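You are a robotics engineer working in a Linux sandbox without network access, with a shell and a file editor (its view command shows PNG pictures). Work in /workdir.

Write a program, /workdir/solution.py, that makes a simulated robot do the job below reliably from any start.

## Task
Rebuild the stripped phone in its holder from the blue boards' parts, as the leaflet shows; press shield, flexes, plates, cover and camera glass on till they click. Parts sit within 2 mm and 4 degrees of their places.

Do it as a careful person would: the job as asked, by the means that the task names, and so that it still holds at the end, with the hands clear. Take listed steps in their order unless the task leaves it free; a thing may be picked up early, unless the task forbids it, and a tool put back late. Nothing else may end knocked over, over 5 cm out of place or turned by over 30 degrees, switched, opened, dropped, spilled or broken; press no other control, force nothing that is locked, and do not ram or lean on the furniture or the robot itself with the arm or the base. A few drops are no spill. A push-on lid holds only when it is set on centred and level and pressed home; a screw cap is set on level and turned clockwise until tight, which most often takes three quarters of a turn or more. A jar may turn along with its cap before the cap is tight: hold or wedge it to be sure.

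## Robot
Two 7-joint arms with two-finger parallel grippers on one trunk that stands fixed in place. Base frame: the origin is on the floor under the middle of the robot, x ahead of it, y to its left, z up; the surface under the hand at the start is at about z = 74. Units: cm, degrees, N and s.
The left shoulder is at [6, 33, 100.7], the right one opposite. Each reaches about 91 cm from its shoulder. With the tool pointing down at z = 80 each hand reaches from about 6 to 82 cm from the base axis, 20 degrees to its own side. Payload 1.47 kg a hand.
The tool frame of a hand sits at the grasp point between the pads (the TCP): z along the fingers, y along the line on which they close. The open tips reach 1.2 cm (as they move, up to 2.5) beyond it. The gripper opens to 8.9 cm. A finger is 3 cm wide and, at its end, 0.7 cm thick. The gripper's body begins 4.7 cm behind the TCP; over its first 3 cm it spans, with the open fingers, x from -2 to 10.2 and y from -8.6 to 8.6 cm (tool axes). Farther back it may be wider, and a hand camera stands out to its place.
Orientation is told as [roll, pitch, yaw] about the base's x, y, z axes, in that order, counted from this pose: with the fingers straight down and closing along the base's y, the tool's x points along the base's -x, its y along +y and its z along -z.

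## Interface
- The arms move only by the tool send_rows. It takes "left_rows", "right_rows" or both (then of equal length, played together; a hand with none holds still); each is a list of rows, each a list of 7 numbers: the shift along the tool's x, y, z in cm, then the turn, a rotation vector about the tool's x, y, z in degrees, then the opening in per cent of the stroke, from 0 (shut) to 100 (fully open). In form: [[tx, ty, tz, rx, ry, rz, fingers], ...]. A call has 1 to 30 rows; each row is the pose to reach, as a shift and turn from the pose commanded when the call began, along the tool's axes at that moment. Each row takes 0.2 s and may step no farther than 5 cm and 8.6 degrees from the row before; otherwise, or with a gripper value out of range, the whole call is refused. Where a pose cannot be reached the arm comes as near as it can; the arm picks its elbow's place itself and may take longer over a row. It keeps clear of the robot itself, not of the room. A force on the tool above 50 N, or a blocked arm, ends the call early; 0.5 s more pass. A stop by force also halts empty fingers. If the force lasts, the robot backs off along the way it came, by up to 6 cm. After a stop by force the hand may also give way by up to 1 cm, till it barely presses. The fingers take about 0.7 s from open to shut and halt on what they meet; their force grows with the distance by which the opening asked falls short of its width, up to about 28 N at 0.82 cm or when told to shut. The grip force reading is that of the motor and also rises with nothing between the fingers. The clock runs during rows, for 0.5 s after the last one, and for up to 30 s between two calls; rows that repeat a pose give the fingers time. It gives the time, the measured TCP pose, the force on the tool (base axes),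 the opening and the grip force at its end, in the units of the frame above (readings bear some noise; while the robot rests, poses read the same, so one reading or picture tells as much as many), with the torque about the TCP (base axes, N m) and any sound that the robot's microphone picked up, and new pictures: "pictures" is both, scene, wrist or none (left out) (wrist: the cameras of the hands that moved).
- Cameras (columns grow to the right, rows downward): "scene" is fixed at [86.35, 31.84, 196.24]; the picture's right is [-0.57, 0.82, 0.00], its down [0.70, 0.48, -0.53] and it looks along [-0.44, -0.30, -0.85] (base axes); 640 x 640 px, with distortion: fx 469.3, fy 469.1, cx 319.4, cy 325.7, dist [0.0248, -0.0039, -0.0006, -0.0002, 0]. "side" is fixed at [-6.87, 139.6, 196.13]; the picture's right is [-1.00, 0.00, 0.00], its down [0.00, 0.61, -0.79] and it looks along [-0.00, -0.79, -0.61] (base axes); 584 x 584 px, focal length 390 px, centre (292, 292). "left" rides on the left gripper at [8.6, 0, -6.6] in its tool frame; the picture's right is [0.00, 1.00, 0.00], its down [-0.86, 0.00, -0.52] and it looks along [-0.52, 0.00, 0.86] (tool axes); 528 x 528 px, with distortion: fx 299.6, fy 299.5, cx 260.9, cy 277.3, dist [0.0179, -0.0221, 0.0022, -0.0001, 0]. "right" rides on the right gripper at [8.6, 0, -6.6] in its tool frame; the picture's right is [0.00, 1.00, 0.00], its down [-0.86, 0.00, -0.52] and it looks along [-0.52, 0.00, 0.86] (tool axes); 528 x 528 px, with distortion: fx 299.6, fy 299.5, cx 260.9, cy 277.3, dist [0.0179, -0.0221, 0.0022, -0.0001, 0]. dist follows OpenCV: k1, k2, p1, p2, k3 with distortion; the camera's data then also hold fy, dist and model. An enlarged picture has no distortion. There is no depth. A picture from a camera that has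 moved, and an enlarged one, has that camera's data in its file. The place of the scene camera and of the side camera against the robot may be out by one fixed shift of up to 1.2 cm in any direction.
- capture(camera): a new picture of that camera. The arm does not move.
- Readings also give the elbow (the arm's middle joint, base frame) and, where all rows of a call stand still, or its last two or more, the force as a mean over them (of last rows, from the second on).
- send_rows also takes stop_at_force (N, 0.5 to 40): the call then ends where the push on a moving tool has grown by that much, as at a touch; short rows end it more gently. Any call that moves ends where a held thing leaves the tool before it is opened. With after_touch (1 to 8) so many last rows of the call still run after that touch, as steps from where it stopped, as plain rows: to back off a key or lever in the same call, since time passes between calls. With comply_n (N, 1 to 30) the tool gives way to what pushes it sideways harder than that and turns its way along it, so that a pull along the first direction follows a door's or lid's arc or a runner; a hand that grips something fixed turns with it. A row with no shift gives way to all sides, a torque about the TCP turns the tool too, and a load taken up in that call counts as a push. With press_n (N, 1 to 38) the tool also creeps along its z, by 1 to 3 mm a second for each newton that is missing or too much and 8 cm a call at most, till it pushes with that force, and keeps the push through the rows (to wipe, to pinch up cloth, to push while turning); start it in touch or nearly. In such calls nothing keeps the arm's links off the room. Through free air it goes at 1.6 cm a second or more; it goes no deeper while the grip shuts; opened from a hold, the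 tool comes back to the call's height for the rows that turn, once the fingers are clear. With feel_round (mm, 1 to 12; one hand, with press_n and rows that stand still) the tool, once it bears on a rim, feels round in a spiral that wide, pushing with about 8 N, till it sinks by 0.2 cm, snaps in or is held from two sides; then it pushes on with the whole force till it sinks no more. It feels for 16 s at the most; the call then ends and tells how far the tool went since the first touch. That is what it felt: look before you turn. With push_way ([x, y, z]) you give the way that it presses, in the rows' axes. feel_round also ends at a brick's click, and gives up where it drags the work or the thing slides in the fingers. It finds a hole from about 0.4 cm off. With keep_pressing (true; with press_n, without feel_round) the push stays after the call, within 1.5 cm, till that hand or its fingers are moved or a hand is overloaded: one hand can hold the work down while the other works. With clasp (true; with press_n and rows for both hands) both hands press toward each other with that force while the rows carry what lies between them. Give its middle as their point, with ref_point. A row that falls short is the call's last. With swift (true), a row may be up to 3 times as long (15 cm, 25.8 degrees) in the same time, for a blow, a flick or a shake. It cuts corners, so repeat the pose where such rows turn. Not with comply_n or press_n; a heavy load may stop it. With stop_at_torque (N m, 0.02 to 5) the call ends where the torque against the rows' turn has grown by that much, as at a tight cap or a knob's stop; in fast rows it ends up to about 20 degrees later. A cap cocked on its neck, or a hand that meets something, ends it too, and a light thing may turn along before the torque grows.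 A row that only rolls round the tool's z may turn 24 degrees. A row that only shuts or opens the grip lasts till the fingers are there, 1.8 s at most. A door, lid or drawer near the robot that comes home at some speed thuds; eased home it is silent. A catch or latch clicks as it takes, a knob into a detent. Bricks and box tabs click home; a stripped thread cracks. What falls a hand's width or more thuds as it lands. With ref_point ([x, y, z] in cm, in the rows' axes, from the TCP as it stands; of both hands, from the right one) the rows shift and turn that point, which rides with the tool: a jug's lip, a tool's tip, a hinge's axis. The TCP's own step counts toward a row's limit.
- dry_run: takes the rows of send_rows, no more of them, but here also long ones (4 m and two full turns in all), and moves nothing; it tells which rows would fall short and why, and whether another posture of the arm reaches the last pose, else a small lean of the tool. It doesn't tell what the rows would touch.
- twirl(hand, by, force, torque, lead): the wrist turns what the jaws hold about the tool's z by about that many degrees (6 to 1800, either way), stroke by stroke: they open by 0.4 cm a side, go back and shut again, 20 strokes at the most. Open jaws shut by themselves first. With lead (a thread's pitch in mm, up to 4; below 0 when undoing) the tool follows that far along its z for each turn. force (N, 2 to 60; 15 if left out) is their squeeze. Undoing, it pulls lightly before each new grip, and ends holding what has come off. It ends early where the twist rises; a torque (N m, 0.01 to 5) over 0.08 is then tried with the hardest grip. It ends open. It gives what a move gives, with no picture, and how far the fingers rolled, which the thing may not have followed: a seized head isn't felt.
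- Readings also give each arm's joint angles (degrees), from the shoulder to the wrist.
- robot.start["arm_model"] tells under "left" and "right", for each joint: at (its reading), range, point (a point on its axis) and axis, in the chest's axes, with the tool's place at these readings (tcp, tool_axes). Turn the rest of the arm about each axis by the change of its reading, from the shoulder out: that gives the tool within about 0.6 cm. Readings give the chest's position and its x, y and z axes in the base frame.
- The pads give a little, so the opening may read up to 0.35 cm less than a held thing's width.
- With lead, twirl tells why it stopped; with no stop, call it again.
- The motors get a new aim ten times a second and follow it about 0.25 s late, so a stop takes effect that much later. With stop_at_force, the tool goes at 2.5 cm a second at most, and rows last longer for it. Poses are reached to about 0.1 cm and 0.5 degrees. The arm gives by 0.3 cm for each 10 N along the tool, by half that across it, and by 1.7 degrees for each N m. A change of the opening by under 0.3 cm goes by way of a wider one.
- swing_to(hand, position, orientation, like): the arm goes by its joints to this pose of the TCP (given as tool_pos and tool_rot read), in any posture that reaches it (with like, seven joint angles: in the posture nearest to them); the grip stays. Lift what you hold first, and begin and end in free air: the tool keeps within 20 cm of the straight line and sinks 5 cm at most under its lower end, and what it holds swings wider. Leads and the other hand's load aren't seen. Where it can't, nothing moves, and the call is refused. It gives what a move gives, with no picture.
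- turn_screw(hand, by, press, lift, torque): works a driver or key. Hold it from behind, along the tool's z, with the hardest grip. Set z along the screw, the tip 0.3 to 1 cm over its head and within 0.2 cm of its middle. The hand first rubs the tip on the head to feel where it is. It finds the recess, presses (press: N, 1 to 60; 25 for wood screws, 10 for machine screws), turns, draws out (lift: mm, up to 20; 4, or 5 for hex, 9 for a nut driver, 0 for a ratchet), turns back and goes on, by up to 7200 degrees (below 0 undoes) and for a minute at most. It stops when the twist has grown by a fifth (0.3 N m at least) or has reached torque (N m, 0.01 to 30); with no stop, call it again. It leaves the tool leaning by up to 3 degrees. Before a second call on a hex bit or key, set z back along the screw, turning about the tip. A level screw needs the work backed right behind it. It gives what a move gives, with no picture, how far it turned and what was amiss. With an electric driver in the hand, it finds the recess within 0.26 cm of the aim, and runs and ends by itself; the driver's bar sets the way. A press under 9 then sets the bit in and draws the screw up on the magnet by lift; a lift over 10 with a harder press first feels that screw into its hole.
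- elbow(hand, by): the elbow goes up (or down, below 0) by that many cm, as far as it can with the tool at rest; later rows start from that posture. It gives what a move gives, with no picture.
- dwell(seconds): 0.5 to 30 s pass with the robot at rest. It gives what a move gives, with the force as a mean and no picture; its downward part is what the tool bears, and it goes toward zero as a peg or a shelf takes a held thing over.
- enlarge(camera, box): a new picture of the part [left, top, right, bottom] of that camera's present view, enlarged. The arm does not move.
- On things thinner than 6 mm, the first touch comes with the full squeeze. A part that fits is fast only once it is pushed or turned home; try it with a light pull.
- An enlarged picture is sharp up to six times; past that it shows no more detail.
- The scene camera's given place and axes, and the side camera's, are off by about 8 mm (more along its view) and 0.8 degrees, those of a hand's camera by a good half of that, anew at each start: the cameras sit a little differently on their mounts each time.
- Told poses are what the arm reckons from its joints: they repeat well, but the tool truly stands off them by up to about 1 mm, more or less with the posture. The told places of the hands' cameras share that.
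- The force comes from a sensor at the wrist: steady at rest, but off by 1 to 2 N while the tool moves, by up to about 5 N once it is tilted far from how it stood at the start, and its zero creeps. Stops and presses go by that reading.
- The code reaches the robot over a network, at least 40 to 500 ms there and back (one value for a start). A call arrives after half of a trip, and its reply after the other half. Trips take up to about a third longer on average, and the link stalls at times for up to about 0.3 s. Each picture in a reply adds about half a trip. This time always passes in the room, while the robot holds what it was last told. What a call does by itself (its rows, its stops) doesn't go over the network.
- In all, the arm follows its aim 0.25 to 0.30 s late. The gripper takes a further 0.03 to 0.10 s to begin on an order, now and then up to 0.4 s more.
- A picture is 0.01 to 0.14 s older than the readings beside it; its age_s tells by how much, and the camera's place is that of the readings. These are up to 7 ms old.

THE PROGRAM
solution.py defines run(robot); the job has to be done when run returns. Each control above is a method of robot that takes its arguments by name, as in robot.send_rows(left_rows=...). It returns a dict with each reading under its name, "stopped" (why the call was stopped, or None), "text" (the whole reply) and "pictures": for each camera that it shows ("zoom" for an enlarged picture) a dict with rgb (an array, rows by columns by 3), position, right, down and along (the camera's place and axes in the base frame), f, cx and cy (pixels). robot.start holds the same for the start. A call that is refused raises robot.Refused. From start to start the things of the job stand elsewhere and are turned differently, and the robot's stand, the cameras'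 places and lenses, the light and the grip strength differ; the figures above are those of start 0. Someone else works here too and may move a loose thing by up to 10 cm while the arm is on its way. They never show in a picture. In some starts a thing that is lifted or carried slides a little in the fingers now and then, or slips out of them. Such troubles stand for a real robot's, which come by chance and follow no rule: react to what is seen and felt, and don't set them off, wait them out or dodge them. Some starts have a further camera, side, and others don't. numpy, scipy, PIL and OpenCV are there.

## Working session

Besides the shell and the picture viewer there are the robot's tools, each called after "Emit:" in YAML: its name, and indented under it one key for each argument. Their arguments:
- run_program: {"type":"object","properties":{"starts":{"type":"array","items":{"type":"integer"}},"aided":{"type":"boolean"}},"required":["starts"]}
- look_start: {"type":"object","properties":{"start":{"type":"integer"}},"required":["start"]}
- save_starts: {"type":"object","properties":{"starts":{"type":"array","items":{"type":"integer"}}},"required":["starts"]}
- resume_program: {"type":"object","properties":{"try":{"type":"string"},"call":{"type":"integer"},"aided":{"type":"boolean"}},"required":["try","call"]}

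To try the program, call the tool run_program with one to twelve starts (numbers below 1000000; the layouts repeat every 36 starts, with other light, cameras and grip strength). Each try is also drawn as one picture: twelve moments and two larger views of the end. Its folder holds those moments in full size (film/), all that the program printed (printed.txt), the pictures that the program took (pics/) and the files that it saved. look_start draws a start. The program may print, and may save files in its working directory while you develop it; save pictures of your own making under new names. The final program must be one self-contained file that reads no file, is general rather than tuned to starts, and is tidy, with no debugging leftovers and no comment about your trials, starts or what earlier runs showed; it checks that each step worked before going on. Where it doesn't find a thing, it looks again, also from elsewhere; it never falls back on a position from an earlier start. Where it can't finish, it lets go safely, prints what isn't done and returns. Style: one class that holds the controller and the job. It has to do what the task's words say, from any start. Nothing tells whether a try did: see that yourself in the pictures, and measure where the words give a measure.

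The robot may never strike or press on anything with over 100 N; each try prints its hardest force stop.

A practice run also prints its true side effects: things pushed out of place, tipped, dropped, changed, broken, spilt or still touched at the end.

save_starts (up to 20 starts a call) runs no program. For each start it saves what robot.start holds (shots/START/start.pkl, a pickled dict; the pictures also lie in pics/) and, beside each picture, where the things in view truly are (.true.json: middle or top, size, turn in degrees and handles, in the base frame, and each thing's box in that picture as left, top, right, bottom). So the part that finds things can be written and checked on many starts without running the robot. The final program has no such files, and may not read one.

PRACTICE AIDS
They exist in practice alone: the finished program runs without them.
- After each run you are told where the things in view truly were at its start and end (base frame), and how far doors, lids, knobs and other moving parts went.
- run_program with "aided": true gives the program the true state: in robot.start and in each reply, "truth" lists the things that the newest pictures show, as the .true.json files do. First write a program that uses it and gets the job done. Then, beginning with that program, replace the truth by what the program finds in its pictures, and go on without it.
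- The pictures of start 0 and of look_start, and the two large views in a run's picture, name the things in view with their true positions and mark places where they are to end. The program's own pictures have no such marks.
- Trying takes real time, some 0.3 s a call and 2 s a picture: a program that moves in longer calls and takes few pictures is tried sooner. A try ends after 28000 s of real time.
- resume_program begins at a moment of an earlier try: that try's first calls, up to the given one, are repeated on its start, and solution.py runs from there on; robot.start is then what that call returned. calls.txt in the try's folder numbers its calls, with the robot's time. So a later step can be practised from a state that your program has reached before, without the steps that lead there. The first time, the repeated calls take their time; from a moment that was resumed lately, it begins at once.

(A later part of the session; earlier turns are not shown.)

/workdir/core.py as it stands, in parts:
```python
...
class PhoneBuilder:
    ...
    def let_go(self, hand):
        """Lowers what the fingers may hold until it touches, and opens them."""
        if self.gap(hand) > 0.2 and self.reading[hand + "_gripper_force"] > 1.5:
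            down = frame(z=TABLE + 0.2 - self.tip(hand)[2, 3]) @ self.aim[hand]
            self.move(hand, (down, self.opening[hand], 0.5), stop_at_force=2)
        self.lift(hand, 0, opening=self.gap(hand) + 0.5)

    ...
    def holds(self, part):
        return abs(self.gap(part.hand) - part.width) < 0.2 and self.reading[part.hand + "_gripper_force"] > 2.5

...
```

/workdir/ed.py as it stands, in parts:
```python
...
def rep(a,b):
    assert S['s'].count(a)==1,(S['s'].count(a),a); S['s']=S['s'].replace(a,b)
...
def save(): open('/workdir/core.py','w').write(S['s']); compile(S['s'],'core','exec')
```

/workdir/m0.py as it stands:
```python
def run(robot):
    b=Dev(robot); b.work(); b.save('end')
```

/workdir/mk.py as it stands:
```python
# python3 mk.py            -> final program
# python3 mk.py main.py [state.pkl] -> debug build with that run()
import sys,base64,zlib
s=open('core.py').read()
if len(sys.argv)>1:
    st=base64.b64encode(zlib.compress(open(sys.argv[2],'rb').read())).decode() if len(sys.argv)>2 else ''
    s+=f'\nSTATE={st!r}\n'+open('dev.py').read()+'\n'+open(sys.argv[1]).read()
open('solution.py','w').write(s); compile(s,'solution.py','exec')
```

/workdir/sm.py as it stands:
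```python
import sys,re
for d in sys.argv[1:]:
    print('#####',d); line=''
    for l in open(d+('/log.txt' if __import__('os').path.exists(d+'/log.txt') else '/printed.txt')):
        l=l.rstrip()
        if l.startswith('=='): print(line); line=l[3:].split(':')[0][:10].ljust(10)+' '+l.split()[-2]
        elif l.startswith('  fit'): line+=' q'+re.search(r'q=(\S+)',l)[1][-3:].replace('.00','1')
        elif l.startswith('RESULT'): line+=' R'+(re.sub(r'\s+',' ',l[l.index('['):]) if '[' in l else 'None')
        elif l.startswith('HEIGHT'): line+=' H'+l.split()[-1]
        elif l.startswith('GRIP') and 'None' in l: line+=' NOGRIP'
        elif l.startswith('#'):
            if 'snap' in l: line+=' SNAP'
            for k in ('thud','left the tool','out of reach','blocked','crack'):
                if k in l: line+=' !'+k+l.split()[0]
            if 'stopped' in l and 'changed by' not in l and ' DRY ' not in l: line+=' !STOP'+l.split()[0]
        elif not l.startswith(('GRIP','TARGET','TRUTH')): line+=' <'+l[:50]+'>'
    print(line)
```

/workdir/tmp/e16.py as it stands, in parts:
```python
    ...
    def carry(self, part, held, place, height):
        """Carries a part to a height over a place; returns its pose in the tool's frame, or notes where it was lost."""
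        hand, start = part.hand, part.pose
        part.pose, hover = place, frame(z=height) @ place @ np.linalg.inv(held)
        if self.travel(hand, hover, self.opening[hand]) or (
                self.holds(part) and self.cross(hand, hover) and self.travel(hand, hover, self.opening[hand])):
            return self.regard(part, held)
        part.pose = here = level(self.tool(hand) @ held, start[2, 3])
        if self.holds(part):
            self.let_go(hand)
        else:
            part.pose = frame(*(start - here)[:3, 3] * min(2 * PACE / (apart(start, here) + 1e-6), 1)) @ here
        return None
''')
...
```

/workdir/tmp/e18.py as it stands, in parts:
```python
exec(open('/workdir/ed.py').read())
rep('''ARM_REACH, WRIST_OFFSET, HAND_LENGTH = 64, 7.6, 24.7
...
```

```bash
cd /workdir; sed -n 900,1330p core.py
```

```text
        raise RuntimeError(f"the {hand} hand does not feel a surface where it is seen")

    def study(self, hand):
        """Takes the heights of a hand's board and of the phone's floor by touch, and measures the phone."""
        self.use(hand)
        self.board[hand][2, 3] = self.sound(hand, self.board[hand] @ frame(0, -9 if hand == "right" else -8))
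        for part in self.parts.values():
            if part.hand == hand:
                part.pose = part.pedestal = self.board[hand] @ frame(*part.home, PEDESTAL)
        self.reach(hand, tool_for(level(self.phone[hand]) @ frame(0.8, -0.3, 1.6), 1), 1)
        self.phone[hand] = self.measure_phone(hand, near=False)
        middle = self.phone[hand] @ frame(0.8, -0.3)
        self.floor[hand] = self.sound(hand, middle) - middle[2, 3]
        self.overviews[hand] = [self.overview(hand)]

    def seat_of(self, part):
        """The part's place in the phone's frame."""
        return self.fitted[part.seat[0]] @ frame(*part.seat[1:])

    def goal(self, part, phone):
        """A part's seat in the phone as seen, level and at the height at which the fingers meet it."""
        doubt = np.clip((phone[2, 3] - self.phone[part.hand][2, 3]) / 2, -0.05, 0.05)
        return level(frame(z=self.floor[part.hand] - doubt) @ phone @ self.seat_of(part))

    def near_seat(self, part):
        return np.linalg.norm((part.pose - self.goal(part, self.phone[part.hand]))[:3, 3]) < 1.1 and tilt_of(part.pose) < 30

    def table(self, hand):
        return self.board[hand][2, 3] - BOARD_THICKNESS

    def obstacles(self, part):
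        """Boxes round all that stands on the table but this part."""
        phone = self.phone[part.hand]
        boxes = [block(phone, shape) for shape in (HOLDER, BEZEL, *TABS)]
        boxes += [block(self.board[hand], BOARDS[hand]) for hand in SIDE]
        boxes += [(phone @ pose, half) for pose, half in self.phone_outline()[1]]
        for other in self.parts.values():
            boxes.append(block(other.pedestal, (0, 0, *0.75 * np.array(other.shapes[0][2:4]), 0, 0, 0)))
            if other.name != part.name and other.name not in self.fitted:
                boxes += [block(other.pose, shape) for shape in other.shapes]
        return boxes

    def buried(self, part, pose):
        """Whether a pose puts a part inside what is known to stand there."""
        return headroom((pose @ part.middle)[None, :3, 3], self.table(part.hand), self.obstacles(part)) < -0.25 - 0.02 * part.size

    def holds(self, part):
        return abs(self.gap(part.hand) - part.width) < 0.2 and self.reading[part.hand + "_gripper_force"] > 2.5

    def view(self, part, pose):
        return self.look(part.hand, pose[:3, 3], part.size + 2.5)

    def measure(self, part, place, reach, spread):
        """Measures a part that should lie at a place, or else near it; returns its pose and the fit's quality."""
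        shots, step = [self.view(part, place)], np.clip(12 / part.size, 1, 8)
        pose, quality = fit(shots, part.edges, place, reach, spread)
        if quality < 0.8:
            yaws = yaw_of(place) + np.arange(-30, 30, step)
            found = search(shots[0], part.edges, place[:3, 3] + [0, 0, part.top], 1.5, yaws, 20)
            tilt = np.linalg.inv(level(place, 0)) @ place
            other, better = max((fit(shots, part.edges, level(match, 0) @ tilt, (0.15, 0.15, 0, 0, 0, step),
                                     (0.3, 0.3, 0.1, 0, 0, step)) for match in found), key=lambda result: result[1])
            if better > quality + 0.08:
                return other, better
        return pose, quality

    def approach(self, part, place):
        """Brings the open fingers over a place and measures the part there; returns how well it is seen, or 0."""
        for _ in range(2):
            over = self.at_ease(part.hand, place @ part.grip, max(place[2, 3], TABLE + 1.2) + 1.6)
            if not self.reach(part.hand, tool_for(over, part.width), min(part.width + 0.7, STROKE)):
                return 0
            pose, quality = self.measure(part, place, (0.5, 0.5, 0, 0, 0, 2), (1, 1, 0, 0, 0, 1))
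            if quality < 0.66 or self.buried(part, pose):
                return 0
            shift, place = between(place, pose), pose
            if np.linalg.norm(shift[:2]) < 0.7 and abs(shift[5]) < 4:
                break
        part.pose = place
        return quality

    def confirm(self, part, place):
        """Checks by sight and touch that a part lies at a place, and leaves the open fingers over it."""
        quality = self.approach(part, place)
        if not quality or tilt_of(part.pose) > 6 or part.clicks and self.near_seat(part):
            return quality > part.sure
        proud = self.feel(part, part.spots[0] if part.pocket else (0, 0, part.top))
        self.lift(part.hand, 1.3)
        if proud is None:
            return False
        height = part.pose[2, 3] + proud
        quality = self.approach(part, frame(z=proud) @ part.pose)
        misfit = height - part.pose[2, 3]
        part.pose = frame(z=misfit) @ part.pose
        return quality > part.sure - 0.06 and abs(misfit) < 0.2

    def examine(self, part, spot):
        """Looks at a spot from three sides; returns (quality, pose) of the part upright and overturned, likelier first."""
        shots, finds = [], {}
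        for back, side in ((6, -5), (13, 0), (6, 5)):
            x, y = spot.place[:2] + [-back - 0.3 * part.size, side]
            self.reach(part.hand, tool_for(frame(x, y, TABLE + 6 + 0.6 * part.size, rz=-90), 0, 31), 0)
            shots.append(self.look(part.hand, spot.place, 1.6 * part.size + 4))
        others = [other.pose @ other.middle for other in self.parts.values() if other is not part and other.size < 1.6 * part.size]
        for middle, quality in recognise(shots, part, spot)[:40]:
            pose = middle @ np.linalg.inv(part.middle)
            taken = any(np.linalg.norm((middle - other)[:3, 3]) < 0.4 for other in others)
            if quality > 0.92 - 0.45 * spot.strength and not taken and not self.buried(part, pose):
                alike = (pose @ frame(rz=spin) for spin in range(0, 360, symmetry(part.shapes)))
                pose = max(alike, key=lambda twin: twin[:3, 0] @ part.pedestal[:3, 0] - 2 * abs(twin[2, 0]))
                finds.setdefault(tilt_of(pose) < 45, (quality, pose))
        return list(finds.values())

    def recognised(self, part, spots):
        """Looks for a part at some spots and notes the first find that bears a check, the doubtful ones last."""
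        def bears(pose):
            part.pose = pose
            return tilt_of(pose) > 6 and not self.near_seat(part) or self.confirm(part, pose)

        doubtful = []
        for spot in spots:
            finds = self.examine(part, spot)
            if finds and finds[0][0] > 0.7 and bears(finds.pop(0)[1]):
                return True
            doubtful += finds
        return any(bears(pose) for _, pose in sorted(doubtful, key=lambda find: -find[0])[:3])

    def locate(self, part):
        """Finds a part that has gone astray by what has changed on the table: lately, since the start, or on the other side."""
        last, (other_hand,) = part.pose, set(SIDE) - {part.hand}
        explained = [place for other in self.parts.values() if other.name in self.fitted for place in (other.pedestal, other.pose)]

        def promise(spot):
            place = frame(*spot.place)
            return spot.strength - 0.4 * (apart(place, part.pedestal) < 1) + 0.2 * (apart(place, last) < 2 + part.size / 2)

        for hand, earlier in ((part.hand, -1), (part.hand, 0), (other_hand, 0)):
            spots = sorted(changes(self.overviews[hand][earlier], self.overview(hand), part), key=promise, reverse=True)
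            self.use(part.hand)
            spots = [spot for spot in spots if earlier or all(apart(frame(*spot.place), place) > 2 for place in explained)]
            if self.recognised(part, spots[:4]):
                return
            if earlier and any(self.confirm(part, level(place)) for place in (last, part.pedestal)):
                return
        raise RuntimeError(f"the {part.name} is not found lying where it can be gripped")

    def best_grip(self, part):
        """The pads' frame and width that suit a part where it lies: the usual ones, unless others have more room."""
        _, _, length, breadth, radius, bottom, top = part.shapes[0]
        depth, boxes = part.grip[2, 3], self.obstacles(part)
        shallow = part.pose @ frame(z=max(top - 0.25, bottom + 0.05, depth) - depth)
        grips = [(part.grip, part.width, -0.2 * (tilt_of(part.pose) < 6) - 0.5 * self.near_seat(part))]
        for turn, width, side in ((0, length, breadth), (90, breadth, length), (-90, breadth, length), (180, length, breadth)):
            grips += [(frame(rz=turn) @ frame(0, share * (side - 2 * radius), depth, rx=roll), width, 0.3 * abs(share) + abs(roll) / 400)
                      for share in (0, -0.2, 0.2, -0.4, 0.4) for roll in (0, 20, -20, -40) if width + 0.7 < STROKE]

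        def cost(grip, width, bother):
            pads = shallow @ grip
            room = headroom(apply(pads, hand_points(width)), self.table(part.hand), boxes)
            failures = sum(np.exp(-np.linalg.norm(between(grip, tried) / [1, 1, 1, 30, 30, 30])) for tried in part.tried)
            bother += abs(heading_of(pads)) / 600 + abs(pads[2, 0]) + 2 * self.strain(part.hand, pads) + 0.2 * failures
            bother += 0.5 * is_steep(tool_for(pads, width)) + 2 * max(-0.8 - pads[2, 1], 0)
            return bother - min(3 * room + 0.15, room / 2, 0.1)

        grip, width, _ = min(grips, key=lambda entry: cost(*entry))
        part.tried.append(grip)
        return grip, width

    def free_wrist(self, part):
        """Bends the wrist the other way if the arm, as it stands over a part, could not carry it to its seat.

        A downward bend shortens the arm's reach, and has to leave some to spare.
        """
        hand, here = part.hand, self.aim[part.hand]
        bend = self.reading[hand + "_joint angles"][5]
        seat = frame(2.5 * (bend < 0), 0, -1) @ level(self.goal(part, self.phone[hand]), 0)
        way = between(here, seat @ np.linalg.inv(level(part.pose, 0)) @ here)
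        if "short" in self.robot.dry_run(**{hand + "_rows": [[*way.tolist(), 50]]})["text"]:
            self.cross(hand, here, -bend)
            self.travel(hand, here, self.opening[hand])
            self.approach(part, part.pose)

    def pick(self, part):
        """Lifts a part from where it was measured; returns its pose in the tool's frame, or None."""
        hand, width, thin = part.hand, part.width, part.top < 0.2
        wide, squeeze = self.opening[hand], width - part.pinch
        grip = tool_for(part.pose @ part.grip, width)
        self.move(hand, (frame(z=1) @ grip, wide, 1))
        for deeper in (0, 0.09, 0.18):
            target = frame(z=-deeper) @ grip
            free = self.move(hand, (frame(z=0.3) @ target, wide, 0.35), (target, wide, 0.15), stop_at_force=3)
            if not free:
                short = self.tip(hand)[2, 3] + (-0.04 if thin else 0.02) - (target @ corner(width))[2, 3]
                target = frame(z=max(short, 0)) @ target
            self.move(hand, (target, wide, 1), (target, width + 0.1, 1), (target, squeeze, 1))
            on_pads = self.gap(hand) > width - (0.03 if thin else 0.06)
            if on_pads or self.clicked or not free or deeper > 0.1:
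                break
            self.move(hand, (target, wide, 1))
        if self.clicked or not self.holds(part):
            squeeze = wide
            self.move(hand, (target, wide, 1))
        held = np.linalg.inv(self.tool(hand)) @ part.pose
        height = max(TABLE + 3 + 0.1 * part.size - part.pose[2, 3], 1 + 0.1 * part.size)
        self.move(hand, (frame(z=0.3) @ target, squeeze, 0.3), (frame(z=height) @ target, squeeze, 0.8))
        return held if self.holds(part) else self.let_go(hand)

    def regard(self, part, held):
        """Measures how a part sits in the fingers, which centre it; returns its pose in the tool's frame."""
        tool, pads, pivot = self.tool(part.hand), corner(part.width), part.grip
        guess = tool @ pads @ frame(0, *(np.linalg.inv(pads) @ held @ pivot)[1:3, 3])
        length, sag = part.shapes[0][2], 2 if part.width < 0.6 else 0
        pose, quality = fit([self.view(part, tool @ held)], moved(np.linalg.inv(pivot), part.edges), guess,
                            (0, 0.5, 0, 0, 0, 0.3 * length + 2 * part.twist),
                            (0.005 + 0.004 * part.twist, 0.3, 0, sag, sag / 5, 0.06 * length + part.twist))
        return np.linalg.inv(tool) @ (pose if quality > 0.5 else guess) @ np.linalg.inv(pivot)

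    def release(self, part, target):
        """Opens the fingers at a tool pose, or just above it if they bear on something there."""
        hand, squeeze, ajar = part.hand, self.opening[part.hand], part.width + AJAR
        unloaded = self.load(hand)
        self.move(hand, (frame(z=0.4) @ target, squeeze, 0.4), (target, squeeze, 0.2))
        if self.load(hand) > unloaded + 0.9:
            target = frame(z=0.04 + (self.load(hand) - unloaded) / 28) @ target
            self.move(hand, (target, squeeze, 1))
        above = frame(z=1.3) @ target
        self.move(hand, (target, ajar, 1), (target, ajar, 1), (above, ajar, 0.45), (above, min(ajar + 1.8, STROKE), 1))

    def carry(self, part, held, place, height):
        """Carries a part to a height over a place; returns its pose in the tool's frame, or None if it is lost on the way."""
        hand, hover = part.hand, frame(z=height) @ place @ np.linalg.inv(held)
        arrived = self.travel(hand, hover, self.opening[hand])
        if not arrived and self.holds(part):
            arrived = self.cross(hand, hover) and self.travel(hand, hover, self.opening[hand])
        if arrived and self.holds(part):
            part.pose = place
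            return self.regard(part, held)
        here = level(self.tool(hand) @ held, part.pose[2, 3])
        behind = (part.pose - here)[:3, 3] * min(2 * PACE / (apart(part.pose, here) + 1e-6), 1)
        part.pose = place if arrived else frame(*behind) @ here
        self.let_go(hand)
        return None

    def place(self, part, held):
        """Carries a part to its seat and lets it go; tells whether it got there."""
        hand, height = part.hand, 1.2 - part.shapes[0][5] - 0.6 * self.seat_of(part)[2, 3]
        held = self.carry(part, held, self.goal(part, self.phone[hand]), height)
        if held is None:
            return False
        phone = self.measure_phone(hand, [block(self.tool(hand) @ held, part.shapes[0], 0.05)])
        drop = max(part.clear - (np.linalg.inv(held) @ corner(part.width))[2, 3], 0.02)
        self.release(part, self.goal(part, phone) @ frame(0, DRAG * part.width + part.drift, drop) @ np.linalg.inv(held))
        return True

    def lay_down(self, loose, spot):
        """Picks a loose part up and lets it go just above the table, at a spot's place and in its attitude."""
        hand, width = loose.hand, loose.width

        def lowered():
            tips = apply(np.linalg.inv(held), [(x, 0, finger_length(width)) for x in (-1.5, 1.5)])
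            hull = apply(np.linalg.inv(loose.base) @ loose.middle, loose.solid[:, :3])
            return frame(z=self.table(hand) + 0.08 - apply(spot, np.vstack([tips, hull]))[:, 2].min()) @ spot

        over = frame(z=max(TABLE + 1.2 - loose.pose[2, 3], 0) + 1.6) @ tool_for(loose.pose @ loose.grip, width)
        if not self.reach(hand, over, width + 0.7):
            return False
        pose, quality = self.measure(loose, loose.pose, (0.4, 0.4, 0, 0, 0, 2), (0.5, 0.5, 0, 0, 0, 1))
        loose.pose = pose if quality > 0.66 else loose.pose
        held = self.pick(loose)
        if held is not None:
            held = self.carry(loose, held, lowered(), 3.5 + 0.1 * loose.size)
        if held is None:
            return False
        self.release(loose, lowered() @ np.linalg.inv(held))
        loose.tried.clear()
        return True

    def set_aside(self, part):
        """Takes a part that lies badly for its usual grip a step toward lying well on the clear table.

        Returns None if it lies well already, and else whether it has been laid down upright.
        """
        hand, loose = part.hand, lying(part)
        free = frame(-SIDE[hand] * max(6 - part.size / 2, 0), CLEARING if loose.upright else FORECOURT)
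        spot = level(self.phone[hand] @ free, self.table(hand))
        tilt, heading = tilt_of(loose.pose), abs(heading_of(loose.pose))
        if not loose.upright and apart(loose.pose, spot) < 6 and tilt < 15 and heading < 40:
            near_end = min(0.5 - loose.shapes[0][3] / 2, 0) * loose.flat
            loose.grip = np.linalg.inv(loose.pose) @ level(loose.pose) @ loose.grip @ frame(y=near_end, rx=STEEP)
            spot = spot @ frame(rx=-104 if loose.flat else -80)
        else:
            loose.grip, loose.width = self.best_grip(loose)
            if loose.grip is part.grip and tilt < 6 and heading < EASY_TURN:
                return None
            turn = frame(rz=yaw_of(loose.grip))
            spot = self.at_ease(hand, spot @ turn) @ np.linalg.inv(turn)
        done = self.lay_down(loose, spot)
        part.pose = loose.pose @ np.linalg.inv(loose.base)
        return done and loose.upright

    def inspect(self, part, phone):
        """Measures a part in the phone; returns its pose in its seat's frame, or None."""
        seat, turn = phone @ self.seat_of(part), 1.5 if part.pocket else 5
        pose, quality = self.measure(part, seat @ frame(z=0.1 * part.clicks), (0.3, 0.3, 0, 0, 0, turn),
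                                     (0.2, 0.2, 0.006 * part.size, 0, 0, turn))
        if quality < 0.6:
            return None
        offset = level(np.linalg.inv(seat) @ pose, 0)
        part.pose = self.goal(part, phone) @ offset
        return offset

    def feel(self, part, spot):
        """Sets the shut fingertips on a spot of a part; returns how proud it stands, or None."""
        place = self.at_ease(part.hand, part.pose @ frame(*spot))
        self.reach(part.hand, tool_for(frame(z=1) @ place, 0.1), 0.1)
        height = self.touch(part.hand, place[2, 3] + 0.15, 0.4)
        return None if height is None else height - place[2, 3]

    def slide(self, part, offset, wedge):
        """Draws a part toward its seat under a fingertip.

        wedge: if the way is across the phone, the fingers' slant bears on the part's rear edge instead.
        """
        hand = part.hand
        spot = np.array(max(part.ends or part.spots, key=lambda point: np.linalg.norm(apply(offset, point) - point)))
        way = spot - apply(offset, spot)
        wedge &= abs(way[1]) > abs(way[0])
        if wedge:
            breadth = next(shape[3] for shape in part.shapes if shape[6] == spot[2])
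            spot = spot - [0, np.sign(way[1]) * (breadth / 2 + 0.1), 0]
        if self.feel(part, spot) is not None:
            down = frame(z=-0.1) @ self.aim[hand]
            way = part.pose[:3, :3] @ way * (1 + (0.15 if wedge else 0.08 if part.pocket else 0.02) / np.linalg.norm(way))
            self.move(hand, (down, 0.1, 1), (down, 0.1, 1), *[(frame(*way) @ down, 0.1, 0.1)] * 3)
        self.lift(hand, 1.3)
        self.lift(hand, 0, opening=STROKE)

    def press(self, part):
        """Feels whether a part lies flat, and presses it if it has to click; tells whether it is home."""
        slack = 0.01 * part.checks
        for spot in part.spots:
            proud = self.feel(part, spot)
            if part.clicks and proud is not None and -0.15 < proud < 0.25 + 2 * slack:
                self.push(part.hand)
            else:
                self.lift(part.hand, 1.3)
        if part.clicks or proud is None:
            return part.clicks and self.clicked
        flat = -0.12 - slack < proud < (0.08 if part.pocket else 0.13) + slack
        if flat and part.pocket:
            self.floor[part.hand] += np.clip((proud - 0.025) / 2, -0.04, 0.04)
        return flat

    def settle(self, part):
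        """Checks a part that lies under the open fingers at its seat and brings it home; tells whether it is."""
        for attempt in range(4):
            offset = self.inspect(part, self.measure_phone(part.hand))
            if offset is None:
                if not self.clicked:
                    return False
                offset = np.eye(4)
            if self.clicked or sits(part, offset, 0.01 * attempt):
                if self.press(part):
                    self.fitted[part.name] = self.seat_of(part) @ offset
                    return True
            elif part.eager or apart(offset, np.eye(4)) > 1 or abs(yaw_of(offset)) > (12 if part.pocket else MAX_TURN):
                return False
            part.checks += 1
            self.slide(part, offset, part.pocket and attempt != 2)
        return False

    def fit_part(self, part):
        """Picks, places and checks a part, and fetches it again where it goes astray."""
        self.overviews[part.hand][1:] = [self.overview(part.hand)]
        self.clicked, unchecked = False, self.fitted.pop(part.name, None) is not None
        known = True
        for attempt in range(16):
            if not (known and (self.confirm if attempt else self.approach)(part, part.pose)):
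                self.locate(part)
            if not ((unchecked or self.clicked) and self.near_seat(part)):
                unchecked = True
                known = self.set_aside(part) if attempt or np.linalg.norm(between(part.pedestal, part.pose) / [1, 1, 1, 8, 8, 30]) > 0.7 else None
                if known is not None:
                    continue
                self.free_wrist(part)
                held = self.pick(part)
                if held is None or not self.place(part, held):
                    continue
            part.eager &= attempt < 9
            if self.settle(part):
                return
            unchecked, known = False, attempt % 3 < 2
        raise RuntimeError(f"the {part.name} does not go home")

    def review(self, names):
        """Looks once more at loose parts in the phone, and refits any that has left its place."""
        hand = self.active
        self.reach(hand, tool_for(level(self.phone[hand]) @ frame(0, -6.5, 4), 0), 0)
        phone = self.measure_phone(hand)
        parts = [self.parts[name] for name in names]
        offsets = [self.inspect(Record(**{**vars(part), "hand": hand}), phone) for part in parts]
        for part, offset in zip(parts, offsets):
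            if offset is None or not sits(part, offset, 0.04):
                self.fit_part(part)

    def prepare(self):
        for hand in SIDE:
            self.survey(hand)
        self.active = "left"
        for hand in ("right", "left"):
            self.study(hand)

    def work(self):
        try:
            self.prepare()
            for part in self.parts.values():
                if part.traps:
                    self.review(part.traps)
                self.fit_part(part)
        except (RuntimeError, self.robot.Refused) as trouble:
            print("Stopped:", trouble)
        if self.active:
            self.let_go(self.active)
            self.park(self.active)
        missing = [name for name in self.parts if name not in self.fitted]
        print("Not fitted: " + ", ".join(missing) if missing else "The phone is rebuilt.")


def run(robot):
    PhoneBuilder(robot).work()
```

```bash
cd /workdir; cat dev.py; cat ed.py; cat tmp/odd.py; cat ev.sh; cat lg.sh
```

```text
# ---------------- debugging harness ----------------
import pickle, base64, time, zlib
np.set_printoptions(suppress=True, linewidth=200, precision=3)
import builtins
_log = []
def print(*a, **k):
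    if not _log: _log.append(open('log.txt', 'w'))
    builtins.print(*a, file=_log[0], flush=True)
    if str(a[0]).startswith(('The phone', 'Not ', 'Stopped', '>>')): builtins.print(*a)
_fit = fit; _n = [0]; TAG = ['']; QUIET = [False]; LAST = []
def overlay(shot, edges, pose, blocks):
    im = np.ascontiguousarray((shot.image ** 1.5 * 255).astype('u1')[..., ::-1])
    v = sight(shot, edges, pose, blocks)
    im = cv2.resize(im, None, fx=2, fy=2, interpolation=cv2.INTER_CUBIC)
    for p in v.pixels: cv2.circle(im, tuple(np.rint((p * 2 + .5) * 16).astype(int)), 20, (0, 0, 255), -1, cv2.LINE_AA, 4)
    return im
def fit(shots, edges, guess, reach, spread, blocks=()):
    pose, q = _fit(shots, edges, guess, reach, spread, blocks); LAST[:] = [shots]
    if QUIET[0]: return pose, q
    _n[0] += 1
    name = f'f{_n[0]:03d}_{TAG[0]}'
    print(f'  fit {name} q={q:.2f} d={between(guess, pose)} at {pose[:3,3]} {yaw_of(pose):.2f}')
    cv2.imwrite(name + '.jpg', np.hstack([overlay(s, edges, pose, blocks) for s in shots]), [1, 88])
    ss = [{**vars(s), 'image': np.rint(s.image ** 2 * 255).astype('u1')} for s in shots]
    pickle.dump((ss, edges, guess, reach, spread, blocks, pose, q), open(name + '.pkl', 'wb'))
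    return pose, q
_recognise = recognise; _changes = changes
def pack(sh): return {**vars(sh), 'image': np.rint(sh.image ** 2 * 255).astype('u1')}
def changes(before, after, part):
    r = _changes(before, after, part); _n[0] += 1; print('CHANGES', f'c{_n[0]:03d}', [(x.place[:2].round(1).tolist(), round(float(x.strength), 2)) for x in r[:6]]); PAIR[:] = [before, after]
    cv2.imwrite(f'c{_n[0]:03d}_{TAG[0]}.jpg', np.hstack([(x.image ** 1.5 * 255).astype('u1')[..., ::-1] for x in (before, after)])); return r
PAIR = []
def recognise(shots, part, spot):
    r = _recognise(shots, part, spot); _n[0] += 1; name = f'r{_n[0]:03d}_{TAG[0]}'; QUIET[0] = False
    print('RECOGNISE', name, spot.place[:2].round(1), [(p[:3, 3].round(1).tolist(), round(yaw_of(p)), round(tilt_of(p)), round(q, 2)) for p, q in r[:3]])
    cv2.imwrite(name + '.jpg', np.hstack([overlay(x, part.solid, r[0][0], ()) for x in shots]), [1, 80])
    pickle.dump(dict(name=part.name, views=[pack(x) for x in shots], before=pack(PAIR[0]), after=pack(PAIR[1]), place=spot.place, best=r[0]), open(name + '.pkl', 'wb'))
    return r
USUAL = ('t:', 'left_', 'right_', 'chest', 'left joints allow', 'right joints allow', 'stopped in')
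class Spy:
    def __init__(s, robot, n=0): s._r = robot; s.start = robot.start; s.Refused = robot.Refused; s.n = n
    def __getattr__(s, k):
        f = getattr(s._r, k)
        def g(**kw):
            try: r = f(**kw)
            except s.Refused as e:
                print('REFUSED', k, str(e)[:300]); raise
            if k == 'dry_run':
                s.n += 1; print(f'#{s.n} DRY', {a: (b if a != 'text' else b[:400]) for a, b in r.items() if a in ('text', 'stopped')}); return r
            s.n += 1
            if k in ('capture', 'enlarge'): return r
            h = kw.get('hand') or ('left' if 'left_rows' in kw else 'right')
            o = Record(reading=r); T = PhoneBuilder.tool(o, h) @ corner(r[h + '_finger_gap'])
            e = between(level(T), T)[3:5]
            print(f"#{s.n} t{r['t']} {h[0]} tip {T[:3,3]} yaw {yaw_of(T):.1f} tilt {e.round(1)} gap {r[h+'_finger_gap']} {r[h+'_gripper_force']}N F {r[h+'_ft_force']} E {np.rint(r[h+'_elbow']).astype(int)} J {np.rint(r[h+'_joint angles']).astype(int)}", str(r['stopped'] or '')[:75], *[l[:260] for l in r['text'].split('\n') if l and not l.strip().startswith(USUAL+('hardest','stops so')) and 'joints allow' not in l])
            return r
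        return g
KEEP = ('aim', 'opening', 'mount', 'correction', 'phone', 'floor', 'board', 'fitted', 'active')
class Dev(PhoneBuilder):
    def __init__(s, robot):
        st = pickle.loads(zlib.decompress(base64.b64decode(STATE))) if STATE else None
        spy = Spy(robot, st['n'] if st else 0)
        if st: spy.start = {**robot.start, 'pictures': {h: {**p, 'rgb': np.zeros((528, 528, 3), 'u1')} for h, p in st['lens'].items()}}
        super().__init__(spy)
        if st:
            for k, v in st['vars'].items(): setattr(s, k, v)
            s.overviews = {h: [] for h in SIDE}
            for n, p in st['poses'].items(): s.parts[n].pose = p; s.parts[n].pedestal = s.board[s.parts[n].hand] @ frame(*s.parts[n].home, PEDESTAL)
    def save(s, name):
        st = dict(n=s.robot.n, vars={k: v for k, v in vars(s).items() if k not in ('robot', 'reading', 'parts', 'overviews', 'exam')}, poses={n: getattr(p, 'pose', None) for n, p in s.parts.items()}, peds={n: getattr(p, 'pedestal', None) for n, p in s.parts.items()},
                  lens={h: {k: v for k, v in s.robot.start['pictures'][h].items() if k != 'rgb'} for h in SIDE})
        pickle.dump(st, open(f'state_{s.robot.n:03d}.pkl', 'wb')); print(f'== {name}: state {s.robot.n} t={s.reading["t"]}')
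    def fit_part(s, part):
        s.save(part.name); TAG[0] = part.name.replace(' ', '_'); return super().fit_part(part)
    def inspect(s, part, *a, **k):
        r = super().inspect(part, *a, **k); print('RESULT', part.name, None if r is None else between(np.eye(4), r)[[0, 1, 5]]); return r
    def review(s, names):
        s.save('review'); TAG[0] = 'review'; return super().review(names)
    def feel(s, part, *a, **k):
        r = super().feel(part, *a, **k); print('HEIGHT', part.name, r if r is None else round(r, 3)); return r
    def slide(s, part, *a, **k):
        print('SLIDE', part.name); return super().slide(part, *a, **k)
    def pick(s, part, *a, **k):
        r = super().pick(part, *a, **k); print('GRIP', part.name, None if r is None else (np.linalg.inv(r) @ corner(part.width))[:3, 3]); return r
    def examine(s, part, spot):
        QUIET[0] = True; s.exam = part; t0 = time.process_time(); r = super().examine(part, spot); QUIET[0] = False
        print('EXAMINED', part.name, *[(round(q, 2), p[:3, 3].round(2).tolist(), round(yaw_of(p)), round(tilt_of(p))) for q, p in r], 'cpu', round(time.process_time() - t0)); s.truth(part); return r
    def lay_down(s, loose, spot):
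        print('LAY', loose.name, 'upright' if loose.upright else 'overturned', loose.shapes[0][2:4], 'heading', round(heading_of(loose.pose)), 'tilt', round(tilt_of(loose.pose)), 'grip', between(np.eye(4), loose.grip).round(1), 'to', round(heading_of(spot)), round(tilt_of(spot)))
        r = super().lay_down(loose, spot); print('LAID', r); return r
    def truth(s, part):
        key = {'battery': 'slim battery', 'dock plate': 'dock cover', 'board plate': 'board cover'}.get(part.name, part.name)
        for t in s.reading.get('truth') or []:
            if key in t['name']: print('TRUTH', t.get('centre'), t.get('yaw'), t.get('tilt'))
    def best_grip(s, part):
        g, w = super().best_grip(part)
        _, _, _, _, _, bottom, top = part.shapes[0]; depth = part.grip[2, 3]
        pads = part.pose @ frame(z=max(top - 0.25, bottom + 0.05, depth) - depth) @ g
        print('CHOICE', part.name, 'usual' if g is part.grip else (round(yaw_of(g)), g[:3, 3].round(2).tolist(), round(tilt_of(g))), 'room', round(headroom(apply(pads, hand_points(w)), s.table(part.hand), s.obstacles(part)), 2),
              'strain', round(s.strain(part.hand, pads), 1), 'part', part.pose[:3, 3].round(2), round(yaw_of(part.pose)), round(tilt_of(part.pose))); s.truth(part)
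        return g, w
    def release(s, part, target):
        print('TARGET', (target @ corner(part.width))[:3, 3]); return super().release(part, target)
    def snap(s, hand, point, size, name):
        sh = s.look(hand, point, size); cv2.imwrite(name + '.png', (sh.image ** 1.5 * 255).astype('u1')[..., ::-1]); return sh
# tiny edit helper: rep(old,new), method(name,text)
import re
S={'s':open('/workdir/core.py').read()}
def rep(a,b):
    assert S['s'].count(a)==1,(S['s'].count(a),a); S['s']=S['s'].replace(a,b)
def method(name,text,indent='    '):
    s=S['s']; m=re.search(r'^'+indent+r'def '+name+r'\(',s,re.M); assert m,name
    e=re.compile(r'^\n+(?=('+indent+r'(def |# |@))|def |class )',re.M).search(s,m.end())
    S['s']=s[:m.start()]+(text.strip('\n')+'\n' if text else '')+s[e.start()+(0 if text else 1):]
def save(): open('/workdir/core.py','w').write(S['s']); compile(S['s'],'core','exec')
import sys,subprocess,re
out=subprocess.run(['python3','/workdir/sm.py',*sys.argv[1:]],capture_output=True,text=True).stdout
for l in out.split('\n'):
    if l.startswith('#####'): print(l[11:]); continue
    R=[[float(x) for x in r.split()] for r in re.findall(r'R\[(.*?)\]',l)]
    H=re.findall(r' H(\S+)',l)
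    odd=re.search('SLIDE|NOGRIP|SEEK|STOP|CHOICE|None|Stopped|!',l) or len(R)>1 or any(abs(r[2])>2.5 or max(abs(r[0]),abs(r[1]))>0.1 for r in R)
    if odd:
        l=re.sub(r' q[.\d]+','',l); l=re.sub(r'<SLIDE[^>]*>','S',l); l=re.sub(r'<SEEK[^>]*>','SEEK',l); l=re.sub(r'<CHOICE \w+ \w+ ([^>]{0,22})[^>]*>',r'<\1>',l)
        l=re.sub(r'R\[(.*?)\]',lambda m:'(%+.2f,%+.2f,%+.0f)'%tuple(map(float,m[1].split())),l)
        print('  ',re.sub(' +',' ',l)[:420])
#!/bin/bash
grep -hE '^(==|DROP|TRUTH|CHANGES|RECOG|EXAM|LAY|LAID|FAILED|REFUSED|GRIP.*None|SLIDE)' runs/$1/log.txt | awk '/^TRUTH/{if($0==p)next;p=$0}1' | sed -e 's/np.float64//g' -e 's/  */ /g' | cut -c1-${W:-170}
# lg.sh run 'part' [n] : log of one part, compact
awk -v p="== $2" 'index($0,p)==1{f=1;print;next} /^==/{f=0} f' runs/$1/log.txt | sed -E 's/ +/ /g; s/\[ /\[/g; s/stopped in row.*changed by.*/TOUCH/; s/ tilt \[[^]]*\]//; s/ t[0-9.]+ ([lr]) tip/ \1/' | { if [ -z "$J" ]; then sed -E 's/ E \[.*J \[[^]]*\]//'; else cat; fi; } | cut -c1-${W:-190}
```

```bash
cd /workdir; cat > tmp/e19.py <<'E'
exec(open('/workdir/ed.py').read())
rep("""        return held if self.holds(part) else self.let_go(hand)
""","""        if self.holds(part):
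            return held
        self.let_go(hand)
        return None
""")
save()
E
python3 tmp/e19.py; python3 mk.py m0.py
```

```text
(no output)
```

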